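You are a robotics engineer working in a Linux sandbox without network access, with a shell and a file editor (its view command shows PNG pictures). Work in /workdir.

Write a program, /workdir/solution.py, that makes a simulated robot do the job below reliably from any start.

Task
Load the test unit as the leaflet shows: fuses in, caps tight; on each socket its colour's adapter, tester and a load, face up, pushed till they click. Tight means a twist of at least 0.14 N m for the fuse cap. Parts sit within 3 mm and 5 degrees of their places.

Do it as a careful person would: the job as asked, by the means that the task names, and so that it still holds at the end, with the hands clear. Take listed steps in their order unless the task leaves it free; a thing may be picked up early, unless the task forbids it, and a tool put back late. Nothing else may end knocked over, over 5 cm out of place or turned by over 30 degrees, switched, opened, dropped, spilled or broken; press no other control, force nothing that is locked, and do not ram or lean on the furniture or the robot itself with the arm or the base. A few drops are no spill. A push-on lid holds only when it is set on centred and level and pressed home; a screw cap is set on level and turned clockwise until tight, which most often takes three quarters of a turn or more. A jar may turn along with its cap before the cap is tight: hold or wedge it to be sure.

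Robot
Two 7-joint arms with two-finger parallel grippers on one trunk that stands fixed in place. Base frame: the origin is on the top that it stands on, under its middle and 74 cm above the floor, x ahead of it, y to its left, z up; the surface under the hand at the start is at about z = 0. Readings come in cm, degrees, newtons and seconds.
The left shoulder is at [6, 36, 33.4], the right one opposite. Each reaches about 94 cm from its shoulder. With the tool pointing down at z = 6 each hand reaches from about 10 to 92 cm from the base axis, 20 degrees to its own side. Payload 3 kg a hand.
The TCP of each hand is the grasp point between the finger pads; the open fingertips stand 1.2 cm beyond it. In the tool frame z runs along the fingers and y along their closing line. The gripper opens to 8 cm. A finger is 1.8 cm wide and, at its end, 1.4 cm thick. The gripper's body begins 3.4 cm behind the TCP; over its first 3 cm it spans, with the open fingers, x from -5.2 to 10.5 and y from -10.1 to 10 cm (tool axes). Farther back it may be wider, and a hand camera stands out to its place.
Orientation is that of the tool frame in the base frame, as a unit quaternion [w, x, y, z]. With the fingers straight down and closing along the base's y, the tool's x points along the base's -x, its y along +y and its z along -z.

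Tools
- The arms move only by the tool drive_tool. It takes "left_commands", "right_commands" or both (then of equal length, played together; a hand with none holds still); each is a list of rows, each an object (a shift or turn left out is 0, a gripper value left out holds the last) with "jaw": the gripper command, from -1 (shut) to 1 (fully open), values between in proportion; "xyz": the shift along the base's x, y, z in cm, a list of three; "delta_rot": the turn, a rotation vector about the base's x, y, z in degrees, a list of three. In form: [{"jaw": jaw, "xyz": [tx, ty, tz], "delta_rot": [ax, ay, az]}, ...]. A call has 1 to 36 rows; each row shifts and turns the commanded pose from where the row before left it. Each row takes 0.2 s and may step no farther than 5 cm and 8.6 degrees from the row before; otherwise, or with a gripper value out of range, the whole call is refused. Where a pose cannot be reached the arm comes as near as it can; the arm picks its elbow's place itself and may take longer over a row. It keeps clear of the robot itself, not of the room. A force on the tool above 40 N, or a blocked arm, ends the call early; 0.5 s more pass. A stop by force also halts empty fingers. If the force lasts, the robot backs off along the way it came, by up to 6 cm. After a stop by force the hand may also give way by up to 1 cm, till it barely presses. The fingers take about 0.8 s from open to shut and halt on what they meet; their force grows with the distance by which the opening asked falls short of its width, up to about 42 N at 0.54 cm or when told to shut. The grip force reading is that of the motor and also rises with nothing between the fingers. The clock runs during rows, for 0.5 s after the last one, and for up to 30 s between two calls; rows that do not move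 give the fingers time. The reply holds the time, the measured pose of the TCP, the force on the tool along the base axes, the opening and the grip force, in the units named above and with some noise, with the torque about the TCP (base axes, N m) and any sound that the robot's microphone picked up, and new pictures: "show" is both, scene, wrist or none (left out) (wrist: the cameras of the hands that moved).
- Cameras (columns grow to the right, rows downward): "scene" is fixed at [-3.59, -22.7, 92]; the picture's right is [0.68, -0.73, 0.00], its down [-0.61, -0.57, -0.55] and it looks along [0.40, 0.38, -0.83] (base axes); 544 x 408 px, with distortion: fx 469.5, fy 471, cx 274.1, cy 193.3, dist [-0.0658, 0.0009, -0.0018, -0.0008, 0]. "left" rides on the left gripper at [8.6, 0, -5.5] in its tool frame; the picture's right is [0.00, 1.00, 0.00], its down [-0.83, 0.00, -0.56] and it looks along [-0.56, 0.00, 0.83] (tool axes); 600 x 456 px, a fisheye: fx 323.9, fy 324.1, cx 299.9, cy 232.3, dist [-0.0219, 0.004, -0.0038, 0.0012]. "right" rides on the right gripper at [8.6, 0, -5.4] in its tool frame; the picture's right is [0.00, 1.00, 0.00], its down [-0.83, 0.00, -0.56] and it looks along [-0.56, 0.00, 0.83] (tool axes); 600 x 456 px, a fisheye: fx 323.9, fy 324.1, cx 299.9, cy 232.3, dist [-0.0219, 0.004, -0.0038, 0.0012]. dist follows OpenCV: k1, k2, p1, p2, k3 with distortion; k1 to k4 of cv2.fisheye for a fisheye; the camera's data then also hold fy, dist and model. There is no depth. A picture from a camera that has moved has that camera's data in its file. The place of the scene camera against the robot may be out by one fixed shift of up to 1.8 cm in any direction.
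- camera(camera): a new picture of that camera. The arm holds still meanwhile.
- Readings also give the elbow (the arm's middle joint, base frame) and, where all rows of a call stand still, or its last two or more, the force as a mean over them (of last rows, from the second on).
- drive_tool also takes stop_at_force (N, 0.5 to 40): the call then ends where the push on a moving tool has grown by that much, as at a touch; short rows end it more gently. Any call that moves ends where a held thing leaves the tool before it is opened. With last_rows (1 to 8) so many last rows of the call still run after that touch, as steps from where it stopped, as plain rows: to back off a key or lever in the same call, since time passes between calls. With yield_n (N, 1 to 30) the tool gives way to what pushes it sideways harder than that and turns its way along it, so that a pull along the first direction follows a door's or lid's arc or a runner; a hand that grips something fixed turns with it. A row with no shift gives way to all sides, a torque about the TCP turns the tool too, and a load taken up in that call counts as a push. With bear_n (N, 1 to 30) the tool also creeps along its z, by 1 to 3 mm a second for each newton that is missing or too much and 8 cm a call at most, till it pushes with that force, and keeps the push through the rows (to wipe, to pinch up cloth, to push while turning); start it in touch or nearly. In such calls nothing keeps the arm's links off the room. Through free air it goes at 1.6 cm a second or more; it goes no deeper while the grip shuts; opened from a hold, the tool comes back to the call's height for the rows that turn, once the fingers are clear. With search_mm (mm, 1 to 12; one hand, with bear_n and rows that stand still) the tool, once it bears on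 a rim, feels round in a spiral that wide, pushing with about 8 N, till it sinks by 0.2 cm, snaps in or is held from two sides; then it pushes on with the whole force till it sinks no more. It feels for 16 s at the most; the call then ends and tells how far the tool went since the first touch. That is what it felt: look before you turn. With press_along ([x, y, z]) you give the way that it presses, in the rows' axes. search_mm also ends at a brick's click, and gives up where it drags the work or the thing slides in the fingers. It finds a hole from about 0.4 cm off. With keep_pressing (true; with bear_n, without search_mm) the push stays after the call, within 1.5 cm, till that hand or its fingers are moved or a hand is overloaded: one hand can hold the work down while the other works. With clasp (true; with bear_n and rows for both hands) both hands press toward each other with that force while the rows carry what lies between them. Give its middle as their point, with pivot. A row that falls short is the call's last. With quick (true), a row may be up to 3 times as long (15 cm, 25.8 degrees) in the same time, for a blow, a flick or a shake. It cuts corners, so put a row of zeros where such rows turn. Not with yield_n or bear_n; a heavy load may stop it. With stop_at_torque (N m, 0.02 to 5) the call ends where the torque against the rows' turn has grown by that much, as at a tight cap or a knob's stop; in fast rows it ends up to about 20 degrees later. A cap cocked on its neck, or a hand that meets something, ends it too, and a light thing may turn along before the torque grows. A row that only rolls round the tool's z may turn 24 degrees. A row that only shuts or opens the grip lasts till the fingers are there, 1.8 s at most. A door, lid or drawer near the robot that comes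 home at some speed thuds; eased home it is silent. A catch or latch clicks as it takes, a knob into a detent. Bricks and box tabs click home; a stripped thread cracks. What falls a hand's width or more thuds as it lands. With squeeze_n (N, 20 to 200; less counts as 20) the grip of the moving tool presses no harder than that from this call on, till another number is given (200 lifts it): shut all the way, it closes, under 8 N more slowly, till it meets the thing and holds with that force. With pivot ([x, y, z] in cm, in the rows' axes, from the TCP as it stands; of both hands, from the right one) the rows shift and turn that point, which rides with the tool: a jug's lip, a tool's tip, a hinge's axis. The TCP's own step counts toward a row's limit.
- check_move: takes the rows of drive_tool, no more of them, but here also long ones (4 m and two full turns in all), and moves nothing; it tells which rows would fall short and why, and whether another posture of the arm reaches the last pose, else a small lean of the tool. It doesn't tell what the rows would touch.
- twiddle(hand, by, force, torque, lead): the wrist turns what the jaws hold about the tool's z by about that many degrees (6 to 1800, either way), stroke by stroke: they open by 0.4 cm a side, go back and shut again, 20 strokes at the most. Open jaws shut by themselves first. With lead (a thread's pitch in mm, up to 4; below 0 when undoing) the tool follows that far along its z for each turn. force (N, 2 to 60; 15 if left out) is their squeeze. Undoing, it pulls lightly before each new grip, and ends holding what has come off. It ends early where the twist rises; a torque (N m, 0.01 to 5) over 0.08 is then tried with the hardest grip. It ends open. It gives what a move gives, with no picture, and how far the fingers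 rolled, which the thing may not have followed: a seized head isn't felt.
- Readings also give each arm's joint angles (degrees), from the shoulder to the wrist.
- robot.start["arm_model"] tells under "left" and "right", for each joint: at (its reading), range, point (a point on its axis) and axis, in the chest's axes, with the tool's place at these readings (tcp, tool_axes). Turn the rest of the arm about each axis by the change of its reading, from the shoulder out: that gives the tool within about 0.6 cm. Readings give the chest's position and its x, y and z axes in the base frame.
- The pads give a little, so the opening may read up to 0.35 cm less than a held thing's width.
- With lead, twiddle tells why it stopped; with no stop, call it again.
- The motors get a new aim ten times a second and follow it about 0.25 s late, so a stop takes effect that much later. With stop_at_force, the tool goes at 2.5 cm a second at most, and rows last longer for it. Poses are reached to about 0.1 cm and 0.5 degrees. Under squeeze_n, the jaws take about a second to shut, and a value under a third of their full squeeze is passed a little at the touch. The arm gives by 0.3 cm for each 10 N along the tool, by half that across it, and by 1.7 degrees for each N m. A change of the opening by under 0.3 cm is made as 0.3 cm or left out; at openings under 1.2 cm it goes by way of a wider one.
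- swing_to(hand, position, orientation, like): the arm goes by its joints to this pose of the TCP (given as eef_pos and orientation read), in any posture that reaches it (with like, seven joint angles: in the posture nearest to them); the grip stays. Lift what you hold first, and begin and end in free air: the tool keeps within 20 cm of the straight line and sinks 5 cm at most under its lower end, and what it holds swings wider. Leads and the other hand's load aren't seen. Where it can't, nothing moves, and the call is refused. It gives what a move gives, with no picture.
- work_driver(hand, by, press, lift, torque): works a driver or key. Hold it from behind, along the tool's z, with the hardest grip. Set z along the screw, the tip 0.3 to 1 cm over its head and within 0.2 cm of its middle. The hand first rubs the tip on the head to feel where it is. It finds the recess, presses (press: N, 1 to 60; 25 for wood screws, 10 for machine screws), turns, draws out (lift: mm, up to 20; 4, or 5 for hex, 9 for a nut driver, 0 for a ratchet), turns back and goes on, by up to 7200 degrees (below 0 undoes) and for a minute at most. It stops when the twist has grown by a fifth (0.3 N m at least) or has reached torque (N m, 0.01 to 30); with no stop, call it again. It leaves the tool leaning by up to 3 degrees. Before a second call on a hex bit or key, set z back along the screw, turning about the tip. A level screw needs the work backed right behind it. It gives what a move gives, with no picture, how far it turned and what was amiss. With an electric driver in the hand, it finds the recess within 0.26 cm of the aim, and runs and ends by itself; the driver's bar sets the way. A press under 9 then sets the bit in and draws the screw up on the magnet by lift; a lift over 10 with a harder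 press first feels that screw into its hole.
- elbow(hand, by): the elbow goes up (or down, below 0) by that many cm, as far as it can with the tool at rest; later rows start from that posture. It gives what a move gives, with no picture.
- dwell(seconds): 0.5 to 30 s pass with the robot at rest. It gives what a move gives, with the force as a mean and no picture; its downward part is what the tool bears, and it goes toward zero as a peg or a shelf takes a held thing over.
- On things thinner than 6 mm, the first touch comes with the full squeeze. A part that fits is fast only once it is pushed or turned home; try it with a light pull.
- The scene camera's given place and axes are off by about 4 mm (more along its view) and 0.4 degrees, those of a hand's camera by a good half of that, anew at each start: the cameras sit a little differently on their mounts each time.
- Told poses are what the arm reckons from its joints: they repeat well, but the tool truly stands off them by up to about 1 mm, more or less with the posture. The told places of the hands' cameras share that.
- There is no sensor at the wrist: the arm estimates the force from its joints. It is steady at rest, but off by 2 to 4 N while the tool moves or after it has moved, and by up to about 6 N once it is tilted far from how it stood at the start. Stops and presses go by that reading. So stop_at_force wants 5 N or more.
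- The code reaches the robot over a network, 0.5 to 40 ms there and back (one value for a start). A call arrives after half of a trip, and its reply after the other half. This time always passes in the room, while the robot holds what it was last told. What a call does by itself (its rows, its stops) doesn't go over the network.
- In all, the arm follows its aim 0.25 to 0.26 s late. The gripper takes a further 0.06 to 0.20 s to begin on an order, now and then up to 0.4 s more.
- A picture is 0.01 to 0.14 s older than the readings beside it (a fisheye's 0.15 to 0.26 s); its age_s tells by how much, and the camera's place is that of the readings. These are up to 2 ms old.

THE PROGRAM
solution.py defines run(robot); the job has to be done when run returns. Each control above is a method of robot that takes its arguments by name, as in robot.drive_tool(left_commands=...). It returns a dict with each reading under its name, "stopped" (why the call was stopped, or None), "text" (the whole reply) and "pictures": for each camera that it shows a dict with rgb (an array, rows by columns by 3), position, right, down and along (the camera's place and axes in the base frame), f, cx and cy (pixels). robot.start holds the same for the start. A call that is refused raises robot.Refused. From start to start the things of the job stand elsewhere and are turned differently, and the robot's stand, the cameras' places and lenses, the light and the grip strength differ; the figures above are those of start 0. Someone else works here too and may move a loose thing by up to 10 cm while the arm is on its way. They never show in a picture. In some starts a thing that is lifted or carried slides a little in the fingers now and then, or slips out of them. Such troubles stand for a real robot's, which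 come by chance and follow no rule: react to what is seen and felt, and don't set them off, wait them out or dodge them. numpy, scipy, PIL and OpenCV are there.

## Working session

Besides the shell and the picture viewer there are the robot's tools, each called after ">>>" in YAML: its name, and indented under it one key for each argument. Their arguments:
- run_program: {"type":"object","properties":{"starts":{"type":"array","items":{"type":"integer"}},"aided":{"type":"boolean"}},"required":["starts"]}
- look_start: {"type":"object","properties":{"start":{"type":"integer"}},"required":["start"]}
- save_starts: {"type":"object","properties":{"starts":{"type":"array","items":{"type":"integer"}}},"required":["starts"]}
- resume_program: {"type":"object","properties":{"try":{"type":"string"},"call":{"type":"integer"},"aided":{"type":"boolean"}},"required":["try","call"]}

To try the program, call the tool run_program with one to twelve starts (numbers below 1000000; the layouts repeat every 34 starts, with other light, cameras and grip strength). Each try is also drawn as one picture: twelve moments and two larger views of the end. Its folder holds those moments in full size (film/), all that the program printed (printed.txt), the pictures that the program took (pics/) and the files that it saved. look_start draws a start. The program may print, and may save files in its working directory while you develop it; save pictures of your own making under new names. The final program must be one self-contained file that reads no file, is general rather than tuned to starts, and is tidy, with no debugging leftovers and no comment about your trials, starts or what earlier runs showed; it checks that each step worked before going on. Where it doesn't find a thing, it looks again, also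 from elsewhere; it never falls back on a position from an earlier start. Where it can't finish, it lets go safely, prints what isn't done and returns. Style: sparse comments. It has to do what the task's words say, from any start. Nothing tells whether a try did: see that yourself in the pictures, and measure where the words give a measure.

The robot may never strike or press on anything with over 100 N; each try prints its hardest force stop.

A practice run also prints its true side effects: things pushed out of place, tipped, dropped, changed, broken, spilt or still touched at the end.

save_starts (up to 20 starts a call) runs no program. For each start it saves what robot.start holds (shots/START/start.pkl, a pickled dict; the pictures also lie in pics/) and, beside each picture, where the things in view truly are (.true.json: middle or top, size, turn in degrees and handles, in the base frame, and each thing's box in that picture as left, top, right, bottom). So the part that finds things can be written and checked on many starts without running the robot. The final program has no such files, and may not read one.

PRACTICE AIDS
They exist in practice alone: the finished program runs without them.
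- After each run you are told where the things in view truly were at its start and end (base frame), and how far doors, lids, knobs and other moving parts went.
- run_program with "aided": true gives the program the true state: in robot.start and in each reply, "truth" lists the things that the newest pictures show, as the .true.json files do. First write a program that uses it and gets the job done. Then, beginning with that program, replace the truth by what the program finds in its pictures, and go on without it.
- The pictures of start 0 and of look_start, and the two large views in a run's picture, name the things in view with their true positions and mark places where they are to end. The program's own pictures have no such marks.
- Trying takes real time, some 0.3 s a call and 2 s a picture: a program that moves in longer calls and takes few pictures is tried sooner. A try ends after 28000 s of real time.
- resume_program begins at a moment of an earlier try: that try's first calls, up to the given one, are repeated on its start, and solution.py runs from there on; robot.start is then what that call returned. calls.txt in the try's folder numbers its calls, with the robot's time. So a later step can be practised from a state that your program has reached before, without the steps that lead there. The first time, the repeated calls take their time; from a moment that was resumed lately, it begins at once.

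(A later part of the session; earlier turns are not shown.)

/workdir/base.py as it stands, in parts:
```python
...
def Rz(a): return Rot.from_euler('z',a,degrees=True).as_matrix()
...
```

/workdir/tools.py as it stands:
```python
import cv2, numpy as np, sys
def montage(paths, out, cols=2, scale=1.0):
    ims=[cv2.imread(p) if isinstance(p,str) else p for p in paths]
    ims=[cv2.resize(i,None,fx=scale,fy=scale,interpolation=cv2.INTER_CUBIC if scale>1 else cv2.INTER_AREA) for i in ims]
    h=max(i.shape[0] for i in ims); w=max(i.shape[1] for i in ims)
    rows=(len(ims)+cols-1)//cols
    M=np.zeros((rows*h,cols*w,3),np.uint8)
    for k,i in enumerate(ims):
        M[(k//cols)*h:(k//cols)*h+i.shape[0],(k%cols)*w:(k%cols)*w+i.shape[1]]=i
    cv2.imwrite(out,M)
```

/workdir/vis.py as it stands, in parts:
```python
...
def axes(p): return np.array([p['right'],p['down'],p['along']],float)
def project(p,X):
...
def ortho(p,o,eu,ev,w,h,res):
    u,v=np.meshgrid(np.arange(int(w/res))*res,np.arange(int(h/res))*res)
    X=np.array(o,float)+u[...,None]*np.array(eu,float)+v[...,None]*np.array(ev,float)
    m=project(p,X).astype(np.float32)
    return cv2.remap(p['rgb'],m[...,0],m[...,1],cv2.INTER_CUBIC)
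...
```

View /workdir/v/a.png

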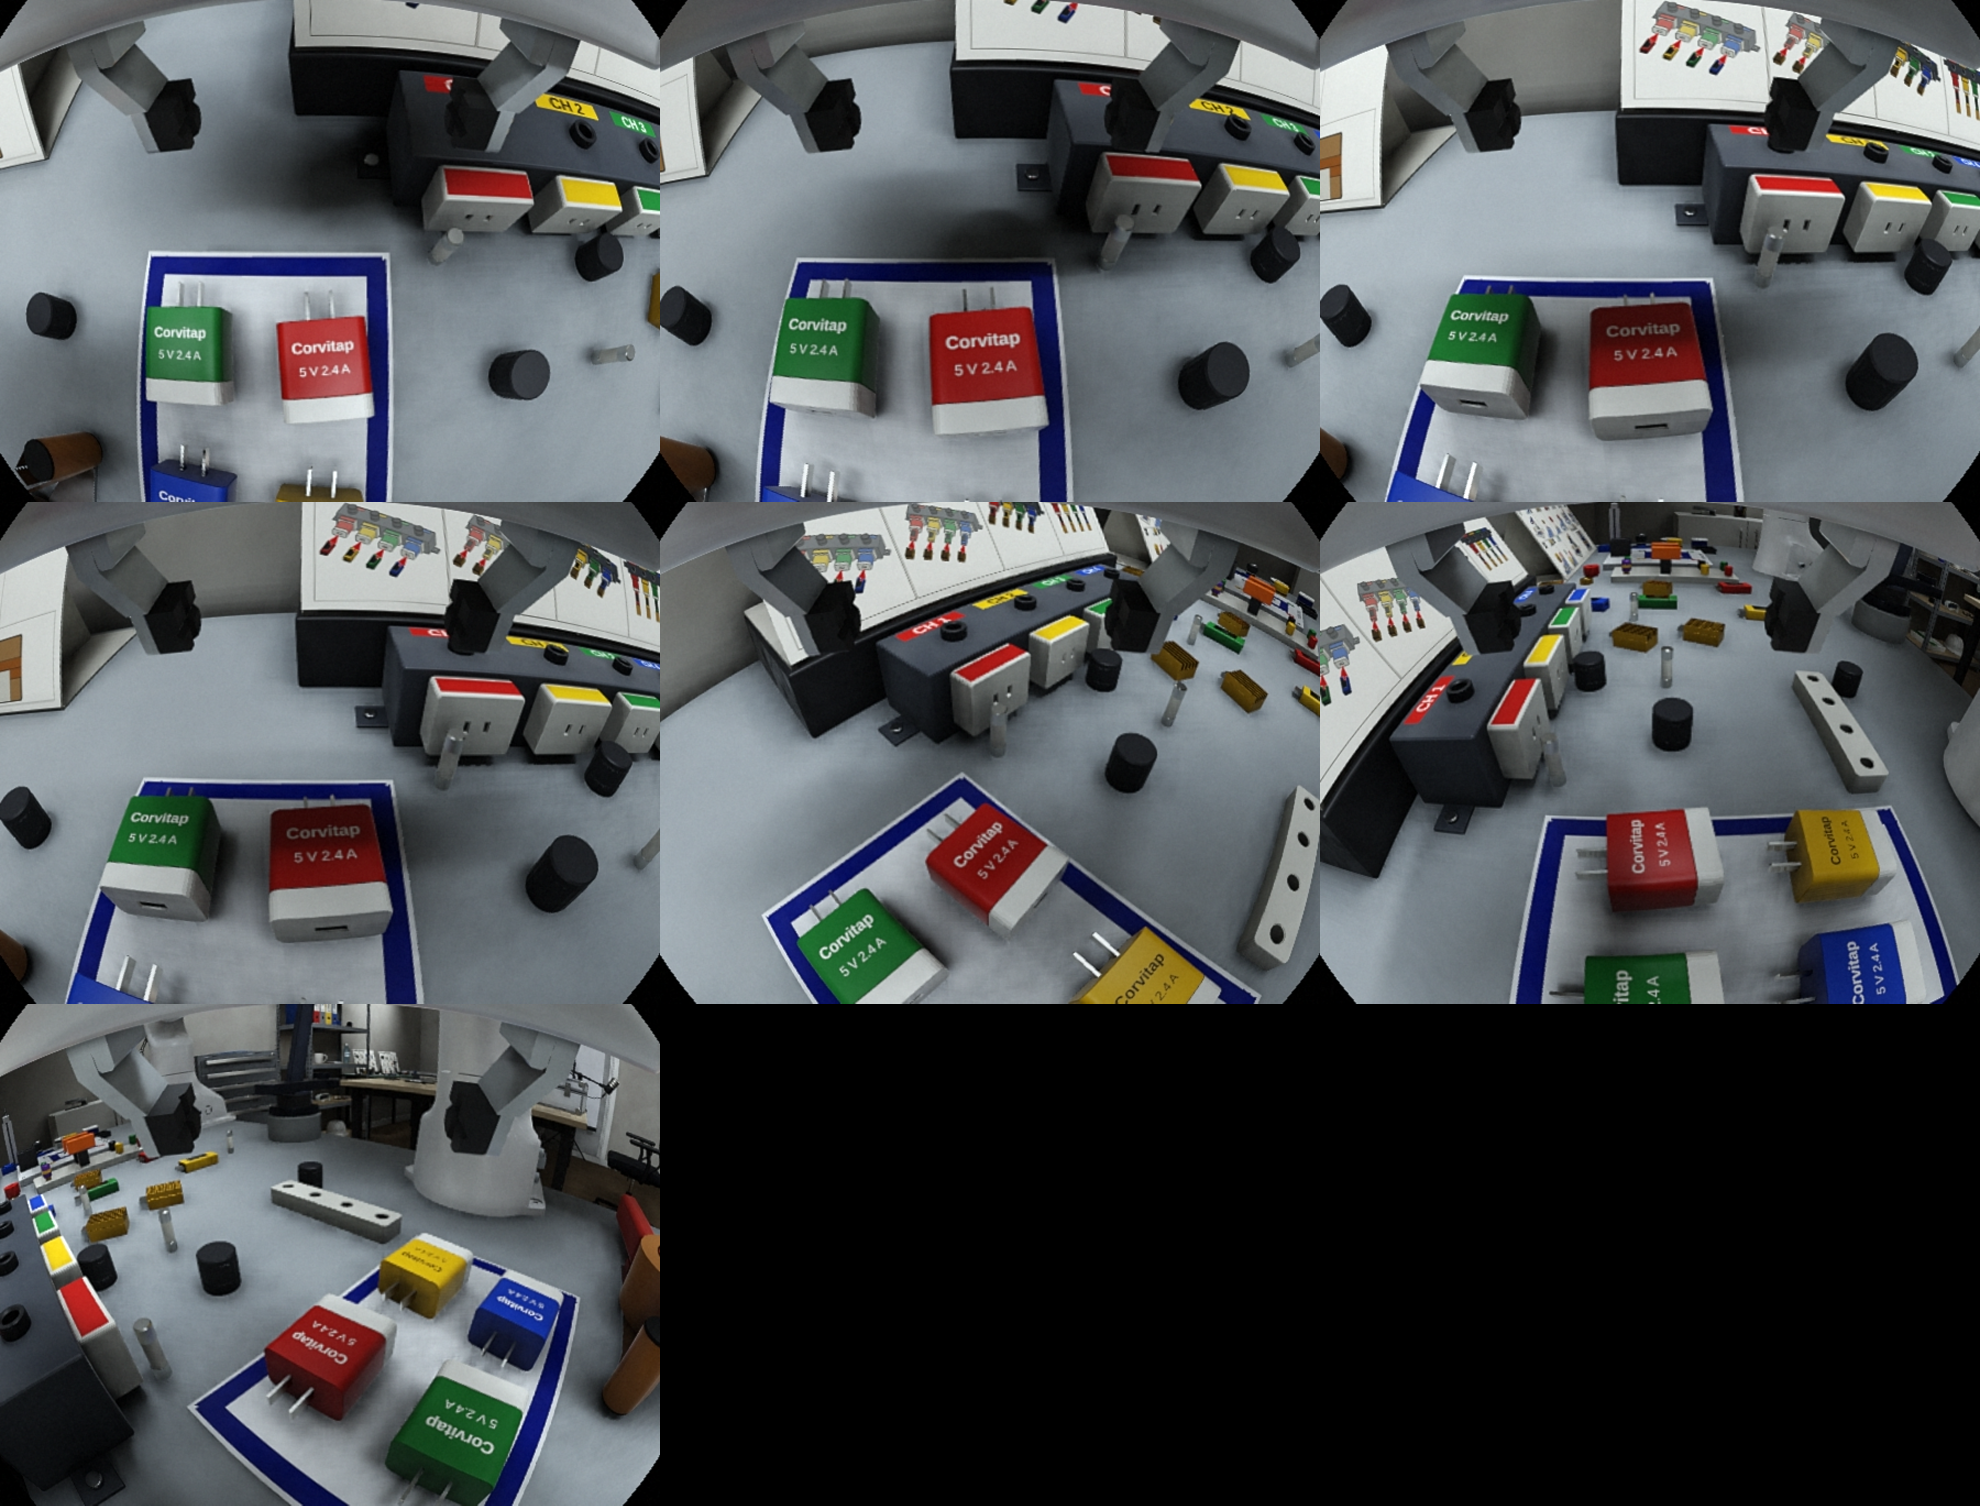

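View /workdir/v/b.png

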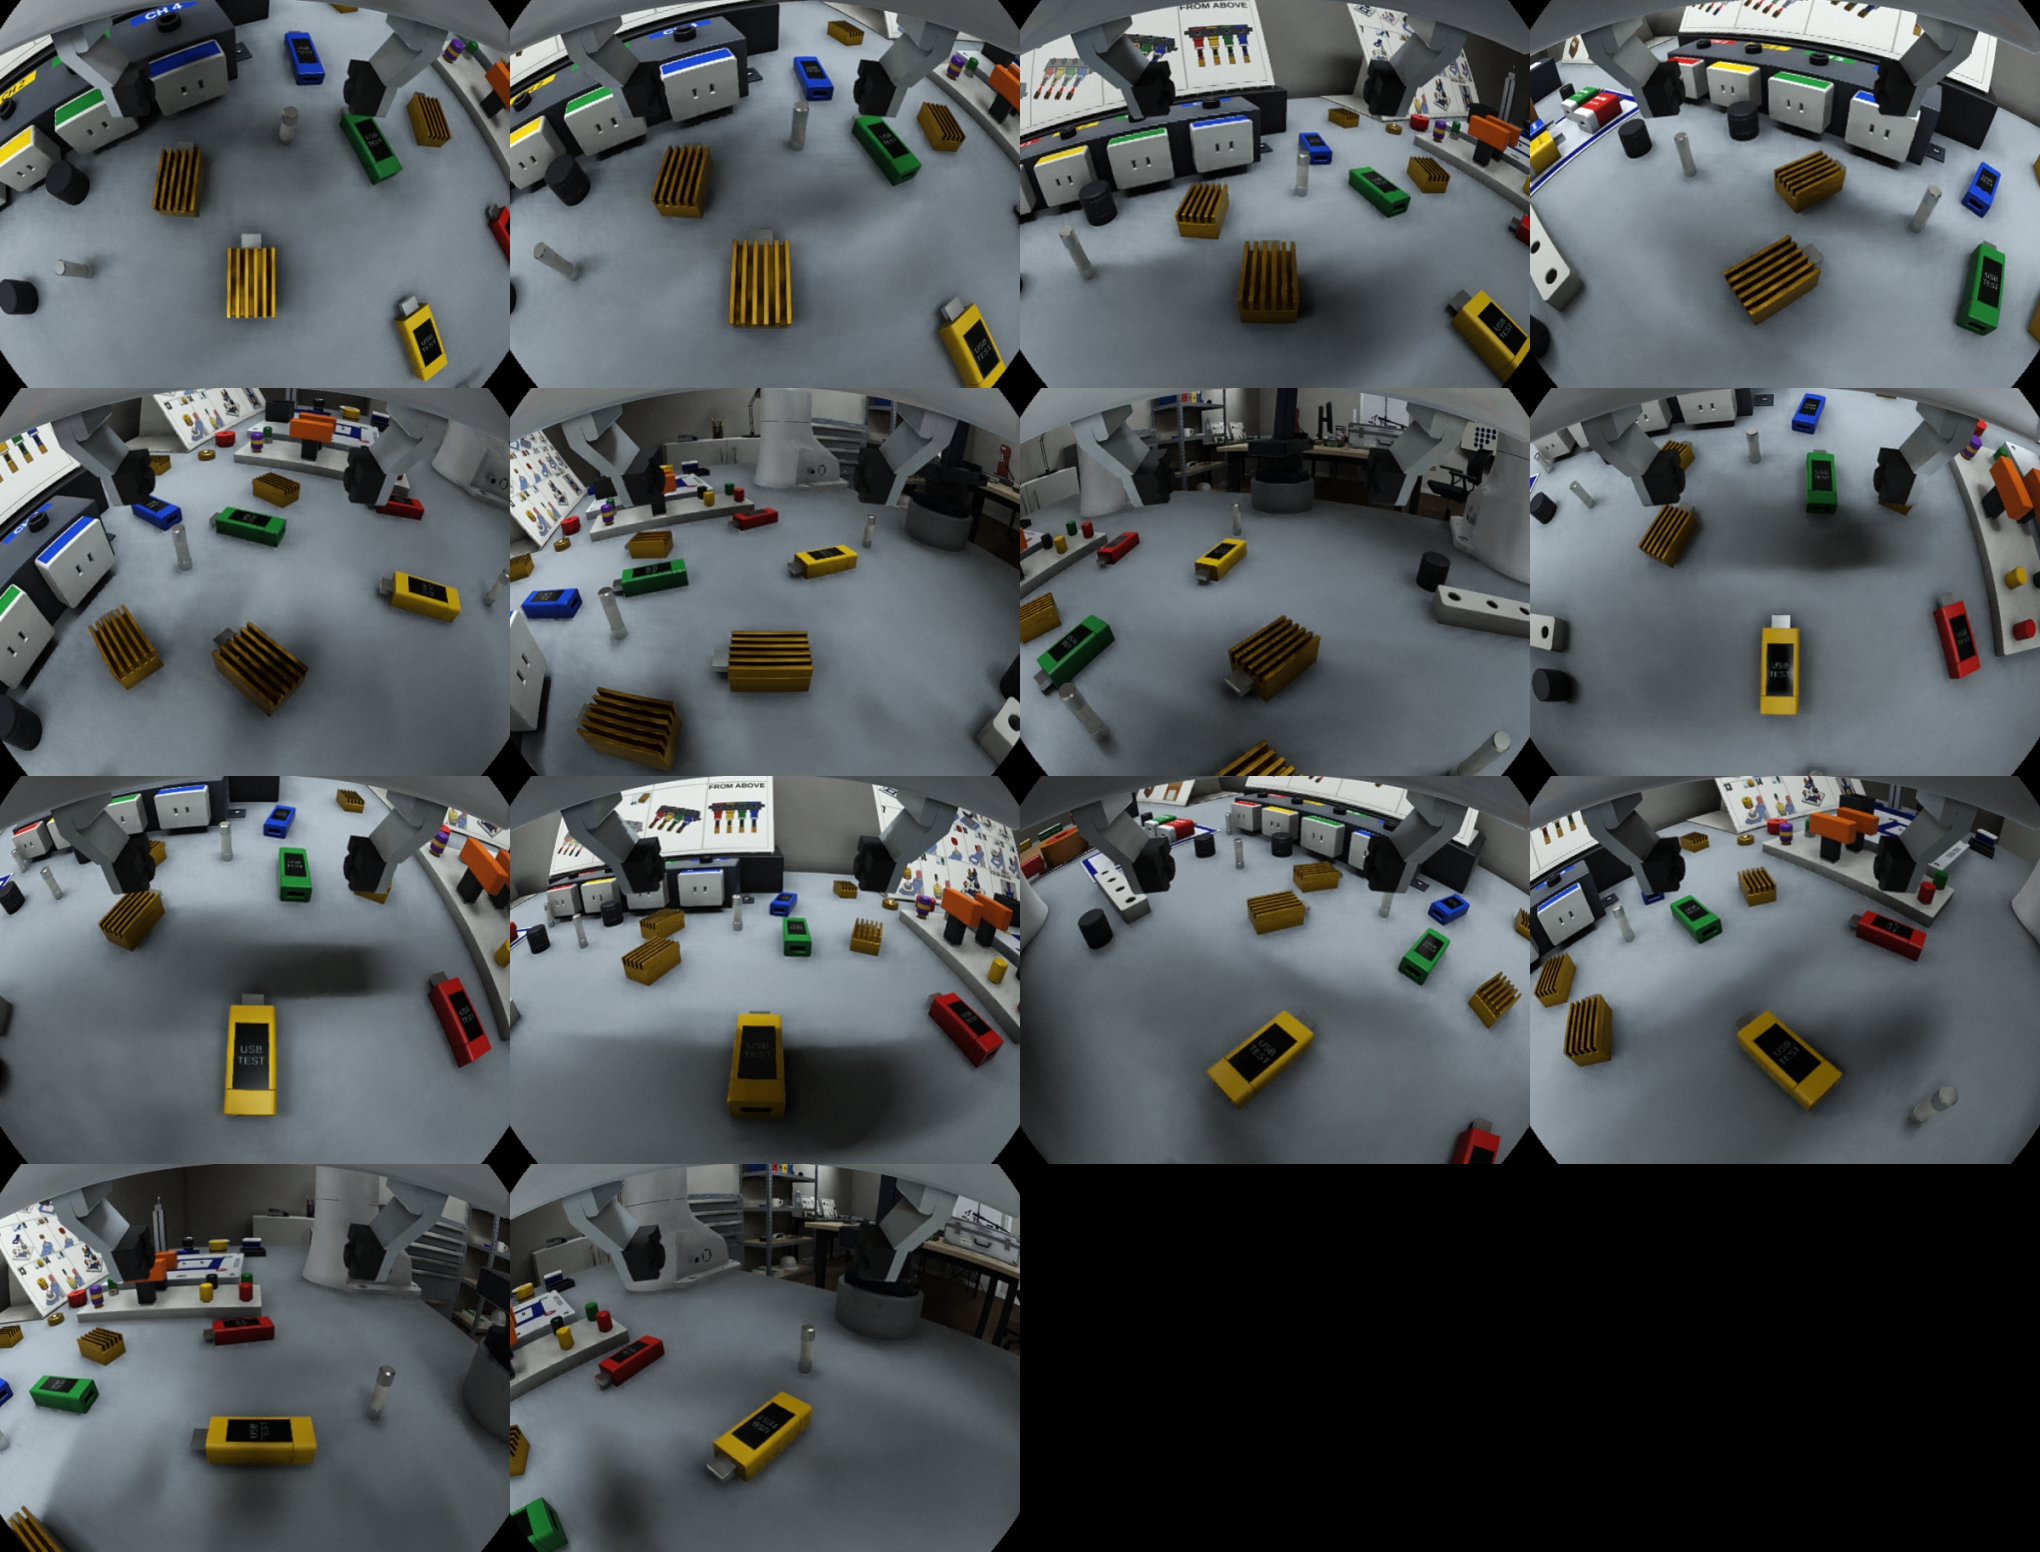

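```bash
cd /workdir; cat > fitunit.py <<'E'
from vis import *
from base import *
from scipy.optimize import least_squares
np.set_printoptions(precision=3,suppress=True,linewidth=170)
L=pickle.load(open('runs/005_start0/log.pkl','rb'))
V=L[:14]+L[35:49]
# params: unit x,y,yaw ; pitch, patch x0,x1,hw,z ; label x0,x1,hw,z ; slot y, hw, z, hh ; cams
names='ux uy yaw pitch px0 px1 phw pz lx0 lx1 lhw lz sy shw sz shh'.split()
x0=np.array([45.25,20,0,7.5,.3,1.7,2.5,4.85,6.3,7.7,2.5,5.4,.62,.1,2.9,.35]+[0]*12)
def segs(x):
    d=dict(zip(names,x)); S=[]
    for k in range(4):
        y=(1.5-k)*d['pitch']
        for (a,b,hw,z,kind) in [(d['px0'],d['px1'],d['phw'],d['pz'],'c'),(d['lx0'],d['lx1'],d['lhw'],d['lz'],'c')]:
            c=np.array([[a,y-hw,z],[b,y-hw,z],[b,y+hw,z],[a,y+hw,z]])
            for i in range(4): S.append((c[i],c[(i+1)%4],c.mean(0),k,'c'))
        for s in (-1,1):
            yy=y+s*d['sy']
            c=np.array([[0,yy-d['shw'],d['sz']-d['shh']],[0,yy+d['shw'],d['sz']-d['shh']],[0,yy+d['shw'],d['sz']+d['shh']],[0,yy-d['shw'],d['sz']+d['shh']]])
            for i in range(4): S.append((c[i],c[(i+1)%4],c.mean(0),k,'s'))
    return S
def pts(x):
    P=[];T=[];C=[];K=[]
    for j,(a,b,c,k,kind) in enumerate(segs(x)):
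        if kind=='s': continue
        n=4 if j%2==0 else 10
        for t in np.linspace(.15,.85,n): P.append(a+t*(b-a)); T.append((b-a)/np.linalg.norm(b-a)); C.append(c); K.append(k)
    R=Rz(x[2]); o=np.array([x[0],x[1],0])
    return np.array(P)@R.T+o,np.array(T)@R.T,np.array(C)@R.T+o,np.array(K)
def cam(p,x,dv=None):
    c=x[16:22] if p['cam']=='left' else x[22:28]
    if dv is not None: c=c+dv
    A=axes(p); q=dict(p); q['position']=p['position']+c[:3]@A
    A=Rot.from_rotvec(c[3:6],degrees=True).as_matrix().T@A
    q['right'],q['down'],q['along']=A; return q
W=np.array([[1,-.5,-.5],[.5,.5,-1],[-.5,1,-.5],[-.5,-.5,1]])
def find(p,P,T,C,K,rg):
    u=project(p,P); t=project(p,P+.01*T)-u; n=np.stack([t[:,1],-t[:,0]],1); n/=np.linalg.norm(n,axis=1)[:,None]
    n*=np.sign(((project(p,C)-u)*n).sum(1))[:,None]
    s=np.arange(-rg-1,rg+1.01,.5); m=(u[:,None]+s[None,:,None]*n[:,None]).astype(np.float32)
    im=cv2.remap(p['rgb'].astype(np.float32),m[...,0],m[...,1],cv2.INTER_CUBIC)
    sig=(im*W[K][:,None]).sum(2); g=sig[:,4:]-sig[:,:-4]; s=s[2:-2]
    i=np.clip(g.argmax(1),1,len(s)-2); r=np.arange(len(i)); a,b,c=g[r,i-1],g[r,i],g[r,i+1]
    off=s[i]+.5*np.clip(.5*(a-c)/(a-2*b+c-1e-9),-1,1)
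    ok=(b>10)&(b>=a)&(b>=c)&(u[:,0]>15)&(u[:,0]<585)&(u[:,1]>8)&(u[:,1]<400)&(np.abs(((project(p,C)-u)*n).sum(1))>3)
    return u+off[:,None]*n,n,ok
x=x0.copy()
for rg in [9,6,4,3,2,2]:
    G=pts(x); O=[find(cam(p,x),*G,rg) for p in V]
    def res(x):
        P=pts(x)[0]
        return np.concatenate([((project(cam(p,x),P[ok])-f[ok])*n[ok]).sum(1) for p,(f,n,ok) in zip(V,O)]+[(x[16:]*.5),(x[4:5]-.3)*100,(x[12:16]-x0[12:16])])
    r=least_squares(res,x,loss='cauchy',f_scale=max(.4,rg/5),max_nfev=12); x=r.x
    print(rg,len(r.fun),np.median(np.abs(r.fun)))
print(dict(zip(names,np.round(x,3).tolist())),x[16:22],x[22:])
P=pts(x)[0]; DV=[]
for p in V:
    dv=np.zeros(6)
    for rg in [3,2]:
        f,n,ok=find(cam(p,x,dv),*pts(x),rg)
        r=least_squares(lambda d:((project(cam(p,x,d),P[ok])-f[ok])*n[ok]).sum(1),dv,loss='cauchy',f_scale=.3); dv=r.x
    print(p['cam'],p['tag'],ok.sum(),round(np.median(np.abs(r.fun)),2),dv[:3]@axes(p),dv[3:]@axes(p)); DV.append(dv)
pickle.dump((x,DV),open('unitfit.pkl','wb'))
E
time python3 fitunit.py
```

```text
9 5591 0.35568254501866403
6 5821 0.3264231712154183
4 5817 0.3015969201106313
3 5644 0.27402612342941857
2 5452 0.2554383403329527
2 5435 0.2579094757598031
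{'ux': 44.92, 'uy': 20.091, 'yaw': -0.013, 'pitch': 7.495, 'px0': 0.3, 'px1': 1.74, 'phw': 2.482, 'pz': 5.251, 'lx0': 6.65, 'lx1': 8.001, 'lhw': 2.807, 'lz': 5.736, 'sy': 0.62, 'shw': 0.1, 'sz': 2.9, 'shh': 0.35} [-0.258 -0.094 -0.07  -0.094 -0.058  0.149] [ 0.102 -0.125 -0.418 -0.191 -0.045  0.209]
left ([47, 20, 4], 26, 0, 0, 0) 224 0.13 [0.118 0.058 0.043] [-0.078  0.305 -0.05 ]
left ([47, 20, 4], 26, 45, 0, 0) 221 0.11 [-0.024  0.046  0.015] [-0.084 -0.017 -0.06 ]
left ([47, 20, 4], 28, 80, 0, 0) 196 0.11 [ 0.027 -0.049  0.048] [0.081 0.073 0.038]
left ([47, 20, 4], 26, 0, 30, 0) 221 0.13 [-0.02   0.036  0.001] [-0.104 -0.027 -0.112]
left ([47, 20, 4], 26, -45, 0, 0) 223 0.12 [-0.     0.049 -0.034] [-0.046 -0.032  0.02 ]
left ([47, 20, 4], 28, -80, 0, 0) 197 0.1 [0.014 0.002 0.029] [0.04  0.034 0.039]
left ([47, 20, 4], 24, 0, 10, 20) 224 0.1 [-0.005  0.041  0.029] [-0.091 -0.049 -0.088]
left ([47, 20, 4], 24, 0, 10, -20) 224 0.1 [ 0.029 -0.004 -0.015] [-0.032  0.036 -0.009]
left ([47, 31, 4], 16, 0, 15, 0) 185 0.14 [-0.008  0.008 -0.015] [-0.05  -0.012 -0.035]
left ([47, 24, 4], 16, 0, 30, 0) 217 0.15 [0.026 0.008 0.014] [-0.108  0.065 -0.159]
left ([47, 16, 4], 16, 0, 30, 0) 205 0.14 [0.021 0.017 0.004] [-0.074  0.047 -0.13 ]
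left ([47, 9, 4], 16, 0, 15, 0) 181 0.18 [ 0.011  0.026 -0.024] [-0.049 -0.036 -0.037]
left ([47, 12, 4], 15, 0, -10, 0) 176 0.21 [-0.068  0.029 -0.03 ] [-0.082 -0.233 -0.023]
left ([47, 27, 4], 15, 0, -10, 0) 188 0.22 [-0.032  0.016 -0.004] [-0.063 -0.124 -0.005]
right ([47, 20, 4], 26, 0, 0, 0) 224 0.22 [ 0.015  0.043 -0.01 ] [ 0.027 -0.017  0.015]
right ([47, 20, 4], 26, 45, 0, 0) 223 0.17 [0.146 0.188 0.014] [0.081 0.146 0.013]
right ([47, 20, 4], 28, 80, 0, 0) 190 0.16 [0.22  0.34  0.062] [0.004 0.479 0.053]
right ([47, 20, 4], 26, 0, 30, 0) 221 0.23 [-0.119 -0.048 -0.031] [ 0.053 -0.177  0.111]
right ([47, 20, 4], 26, -45, 0, 0) 223 0.2 [-0.18  -0.107  0.   ] [ 0.122 -0.002  0.064]
right ([47, 20, 4], 28, -80, 0, 0) 190 0.17 [-0.263 -0.026  0.002] [0.055 0.163 0.066]
right ([47, 20, 4], 24, 0, 10, 20) 224 0.2 [-0.065 -0.045 -0.076] [ 0.085 -0.123  0.003]
right ([47, 20, 4], 24, 0, 10, -20) 224 0.17 [-0.031  0.026  0.037] [0.102 0.013 0.072]
right ([47, 31, 4], 16, 0, 15, 0) 185 0.16 [-0.018 -0.009  0.016] [ 0.065 -0.031  0.041]
right ([47, 24, 4], 16, 0, 30, 0) 215 0.2 [-0.068  0.004  0.051] [-0.012 -0.026  0.011]
right ([47, 16, 4], 16, 0, 30, 0) 211 0.19 [-0.054  0.001  0.053] [-0.008  0.03   0.034]
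right ([47, 9, 4], 16, 0, 15, 0) 185 0.16 [-0.015 -0.015  0.005] [ 0.038 -0.002  0.008]
right ([47, 12, 4], 15, 0, -10, 0) 184 0.14 [-0.013  0.018 -0.078] [ 0.051 -0.166  0.009]
right ([47, 27, 4], 15, 0, -10, 0) 192 0.18 [-0.003 -0.026 -0.069] [ 0.077 -0.062  0.011]
real	0m4.666s
user	0m7.527s
sys	0m0.191s
```

```bash
cd /workdir; python3 - <<'E'
src=open('fitunit.py').read()
src=src.replace("+[0]*12)","+[0]*16)").replace("A=axes(p); q=dict(p); q['position']=p['position']+c[:3]@A","A=axes(p); q=dict(p); q['position']=p['position']+c[:3]@A+(x[28:31] if p['cam']=='right' else 0)").replace("(x[16:]*.5)","(x[16:]*.5)").replace("x[22:])","x[22:28],x[28:])")
exec(src)
E
```

```text
9 5595 0.22737308932009026
6 5824 0.2244817046249927
4 5821 0.22365133381340435
3 5816 0.22075027298865119
2 5805 0.2185742742828392
2 5805 0.22073548607968257
{'ux': 44.916, 'uy': 20.099, 'yaw': -0.009, 'pitch': 7.497, 'px0': 0.3, 'px1': 1.739, 'phw': 2.482, 'pz': 5.224, 'lx0': 6.644, 'lx1': 7.996, 'lhw': 2.808, 'lz': 5.717, 'sy': 0.62, 'shw': 0.1, 'sz': 2.9, 'shh': 0.35} [-0.247 -0.118 -0.056 -0.107 -0.069  0.144] [-0.13   0.101 -0.398 -0.177  0.079  0.229] [-0.192  0.213 -0.156  0.   ]
left ([47, 20, 4], 26, 0, 0, 0) 224 0.13 [0.118 0.061 0.047] [-0.074  0.305 -0.047]
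left ([47, 20, 4], 26, 45, 0, 0) 221 0.11 [-0.022  0.058  0.017] [-0.093 -0.023 -0.05 ]
left ([47, 20, 4], 28, 80, 0, 0) 196 0.1 [ 0.007 -0.037  0.039] [0.088 0.021 0.05 ]
left ([47, 20, 4], 26, 0, 30, 0) 221 0.14 [-0.041  0.03  -0.004] [-0.092 -0.048 -0.097]
left ([47, 20, 4], 26, -45, 0, 0) 223 0.11 [ 0.016  0.042 -0.02 ] [-0.028  0.023  0.028]
left ([47, 20, 4], 28, -80, 0, 0) 197 0.1 [-0.022  0.012  0.02 ] [ 0.022 -0.026  0.041]
left ([47, 20, 4], 24, 0, 10, 20) 224 0.11 [-0.01   0.024  0.024] [-0.07 -0.06 -0.07]
left ([47, 20, 4], 24, 0, 10, -20) 224 0.09 [ 0.022  0.005 -0.01 ] [-0.019  0.028 -0.007]
left ([47, 31, 4], 16, 0, 15, 0) 185 0.14 [-0.015  0.012 -0.016] [-0.047 -0.028 -0.034]
left ([47, 24, 4], 16, 0, 30, 0) 217 0.15 [0.01  0.009 0.012] [-0.104  0.041 -0.152]
left ([47, 16, 4], 16, 0, 30, 0) 205 0.16 [0.006 0.009 0.003] [-0.057  0.025 -0.108]
left ([47, 9, 4], 16, 0, 15, 0) 181 0.18 [ 0.006  0.017 -0.024] [-0.026 -0.05  -0.021]
left ([47, 12, 4], 15, 0, -10, 0) 176 0.21 [-0.07   0.025 -0.034] [-0.066 -0.28  -0.012]
left ([47, 27, 4], 15, 0, -10, 0) 188 0.24 [-0.038  0.017 -0.008] [-0.056 -0.173 -0.003]
right ([47, 20, 4], 26, 0, 0, 0) 224 0.21 [-0.008  0.075  0.011] [-0.094 -0.054 -0.043]
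right ([47, 20, 4], 26, 45, 0, 0) 223 0.16 [0.05  0.032 0.046] [-0.045  0.108 -0.047]
right ([47, 20, 4], 28, 80, 0, 0) 198 0.15 [ 0.017 -0.033  0.051] [ 0.032  0.084 -0.001]
right ([47, 20, 4], 26, 0, 30, 0) 221 0.21 [-0.059 -0.018 -0.099] [-0.021 -0.217  0.003]
right ([47, 20, 4], 26, -45, 0, 0) 223 0.18 [ 0.029 -0.003  0.022] [0.025 0.067 0.016]
right ([47, 20, 4], 28, -80, 0, 0) 197 0.18 [0.052 0.018 0.013] [-0.003  0.134  0.018]
right ([47, 20, 4], 24, 0, 10, 20) 224 0.18 [-0.056  0.012 -0.001] [-0.008 -0.122 -0.06 ]
right ([47, 20, 4], 24, 0, 10, -20) 224 0.17 [-0.022 -0.004 -0.045] [-0.009 -0.029  0.005]
right ([47, 31, 4], 16, 0, 15, 0) 185 0.16 [-0.002  0.024 -0.018] [-0.041 -0.082 -0.049]
right ([47, 24, 4], 16, 0, 30, 0) 215 0.19 [-0.009  0.034 -0.017] [-0.081 -0.082 -0.093]
right ([47, 16, 4], 16, 0, 30, 0) 211 0.2 [ 0.009  0.026 -0.016] [-0.076 -0.021 -0.065]
right ([47, 9, 4], 16, 0, 15, 0) 185 0.16 [ 0.002  0.005 -0.039] [-0.042 -0.084 -0.053]
right ([47, 12, 4], 15, 0, -10, 0) 184 0.13 [-0.053  0.042 -0.028] [-0.06  -0.235 -0.018]
right ([47, 27, 4], 15, 0, -10, 0) 192 0.19 [-0.043  0.006 -0.013] [-0.053 -0.121 -0.018]
```

```bash
cd /workdir; cat > meas.py <<'E'
from vis import *
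from base import *
from tools import montage
np.set_printoptions(precision=3,suppress=True,linewidth=170)
L=pickle.load(open('runs/005_start0/log.pkl','rb'))
c=np.array([-0.247,-0.118,-0.056,-0.107,-0.069,0.144])
def cam(p,c=c,dz=0):
    A=axes(p); q=dict(p); q['position']=p['position']+c[:3]@A+[0,0,dz]
    A=Rot.from_rotvec(c[3:6],degrees=True).as_matrix().T@A
    q['right'],q['down'],q['along']=A; return q
def grid(p,o,eu,ev,w,h,res=.0125):
    im=ortho(p,o,eu,ev,w,h,res)[...,::-1].copy(); im=np.clip(255*(im/255.)**.7,0,255).astype(np.uint8); ov=im.copy()
    for k in range(int(w)+1): cv2.line(ov,(int(k/res),0),(int(k/res),9999),(255,0,255))
    for k in range(int(h)+1): cv2.line(ov,(0,int(k/res)),(9999,int(k/res)),(255,0,255))
    return cv2.addWeighted(im,.7,ov,.3,0)
if __name__=='__main__':
    # tray corner plane sweep
    for z in [-.2,0,.1,.2,.3,.4,.5,.6,.8]:
        ims=[ortho(cam(L[i]),[40.5,35.5,z],[1,0,0],[0,1,0],3.5,3,.05).astype(float) for i in (14,15,16,18,19)]
        ims=[(i[...,2]/(i.sum(2)+1)) for i in ims]; print(z,np.std(ims,0).mean())
    ims=[]
    for i in (9,10): ims.append(grid(cam(L[i]),[44.92,27.85 if i==9 else 20.35,6],[0,-1,0],[0,0,-1],8,7))
    for i in (8,): ims.append(grid(cam(L[i]),[53,35.35,6.4],[0,-1,0],[-1,0,0],8,7))
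    for i in (12,13,1): ims.append(grid(cam(L[i]),[53,20.35 if i!=13 else 27.85,6.4],[0,-1,0],[-1,0,0],8,7))
    montage(ims,'v/a.png',3,1)
E
python3 meas.py
```

```text
-0.2 0.06799299031677637
0 0.048733298826488886
0.1 0.042183793866883805
0.2 0.0410821268314351
0.3 0.0435560075935393
0.4 0.047133413593009196
0.5 0.050711215513312244
0.6 0.05406213314598186
0.8 0.06026468995206735
```

View /workdir/v/a.png

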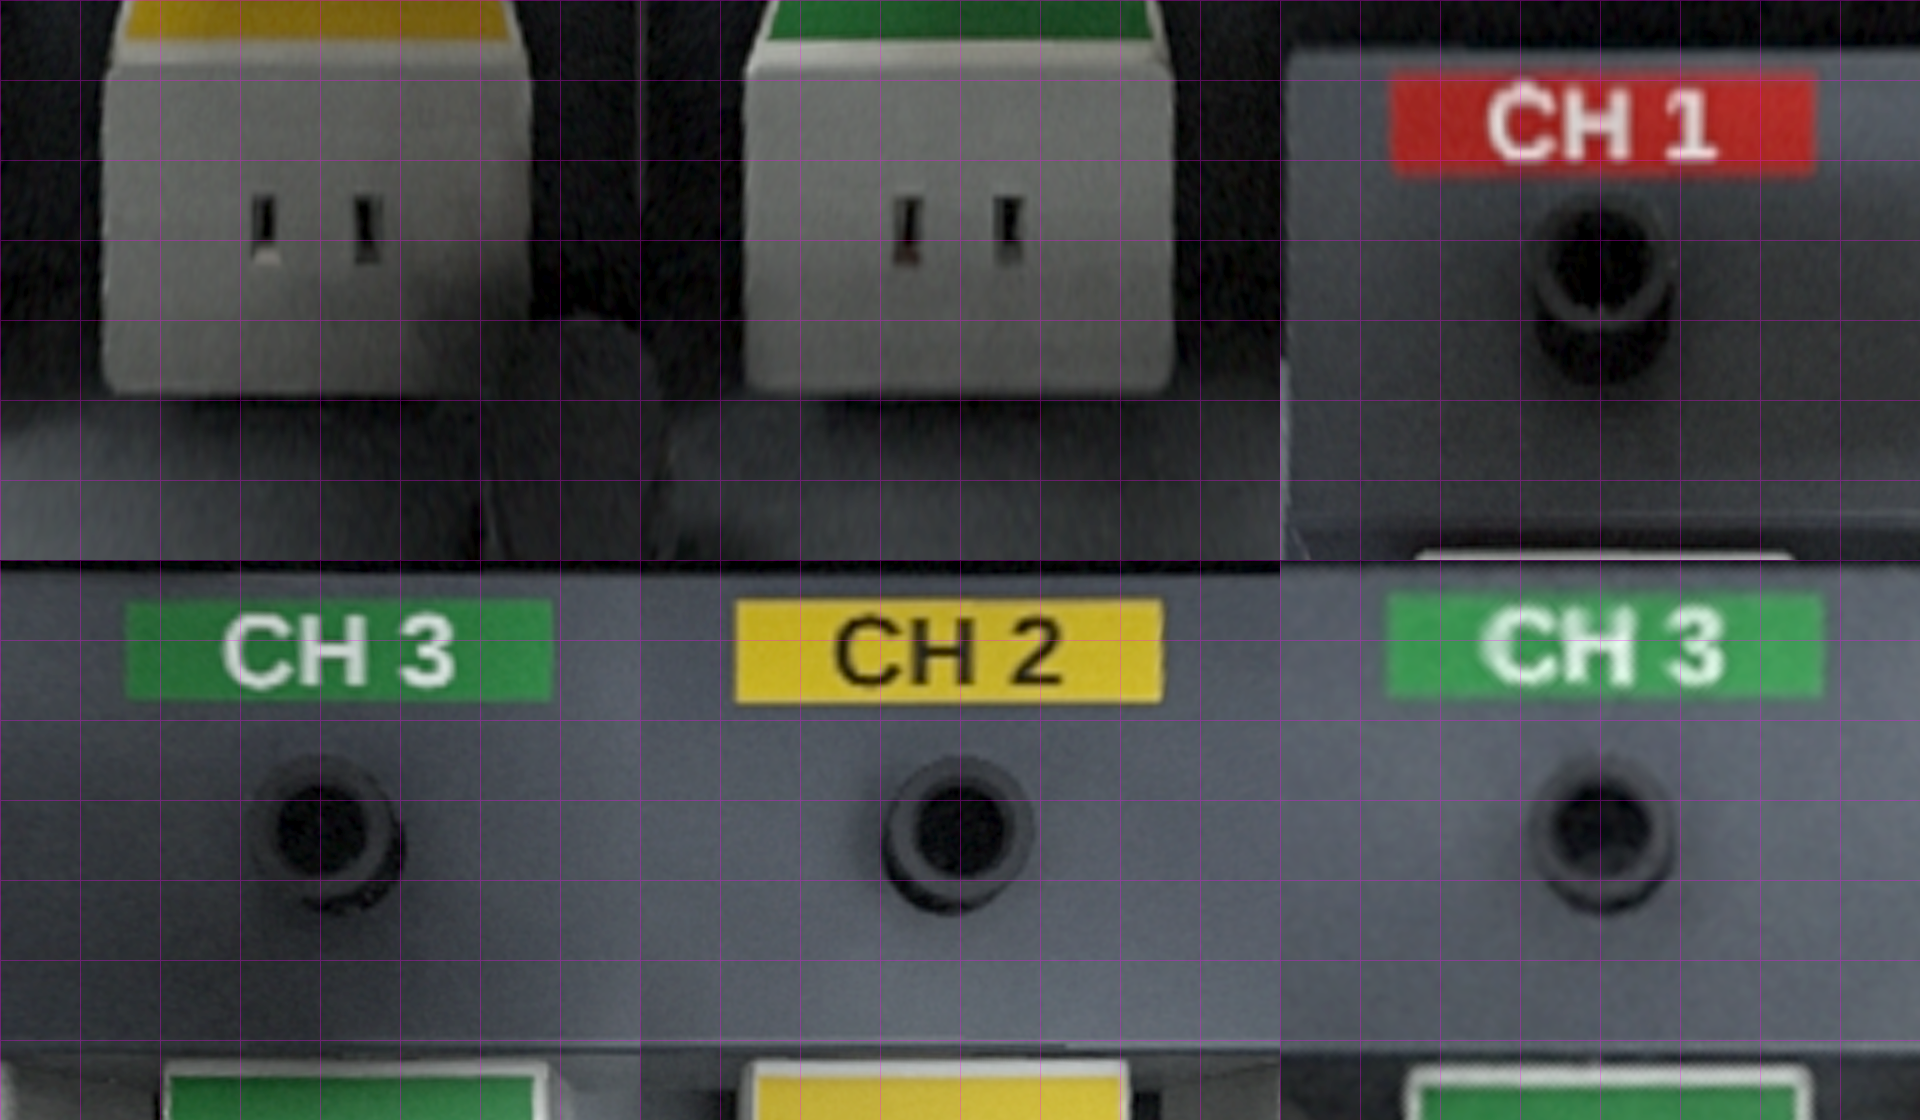

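```bash
cd /workdir; cat > m2.py <<'E'
from meas import *
ims=[]
def obj(i,c,yaw,o,eu,ev,w,h):
    R=Rz(yaw); ims.append(grid(cam(L[i]),np.array(c)+R@np.array(o),R@np.array(eu,float),R@np.array(ev,float),w,h,.016))
A=[38,39.8,0]; T=[22.1,1.3,0]; Ld=[32,10,0]
obj(14,A,5,[4,4,3],[0,-1,0],[-1,0,0],8,8)
obj(16,A,5,[-3.3,4,5],[0,-1,0],[0,0,-1],8,8)
obj(19,A,5,[4,.63,5],[-1,0,0],[0,0,-1],8,8)
obj(20,A,5,[1.7,-4,5],[0,1,0],[0,0,-1],8,8)
obj(28,T,-1,[4,4,1.6],[0,-1,0],[-1,0,0],8,8)
obj(30,T,-1,[-3.3,4,4],[0,-1,0],[0,0,-1],8,8)
obj(33,T,-1,[4,1.2,4],[-1,0,0],[0,0,-1],8,8)
obj(34,T,-1,[3.3,-4,4],[0,1,0],[0,0,-1],8,8)
obj(21,Ld,-24,[4,4,2],[0,-1,0],[-1,0,0],8,8)
obj(23,Ld,-24,[-2.6,4,4],[0,-1,0],[0,0,-1],8,8)
obj(26,Ld,-24,[4,1.4,4],[-1,0,0],[0,0,-1],8,8)
obj(27,Ld,-24,[2.6,-4,4],[0,1,0],[0,0,-1],8,8)
montage(ims,'v/a.png',4,1)
im=L[0]['rgb'][290:456,50:550,::-1]; im=np.clip(255*(im/255.)**.45,0,255).astype(np.uint8)
montage([im],'v/b.png',1,3.5)
E
python3 m2.py
```

```text
(no output)
```

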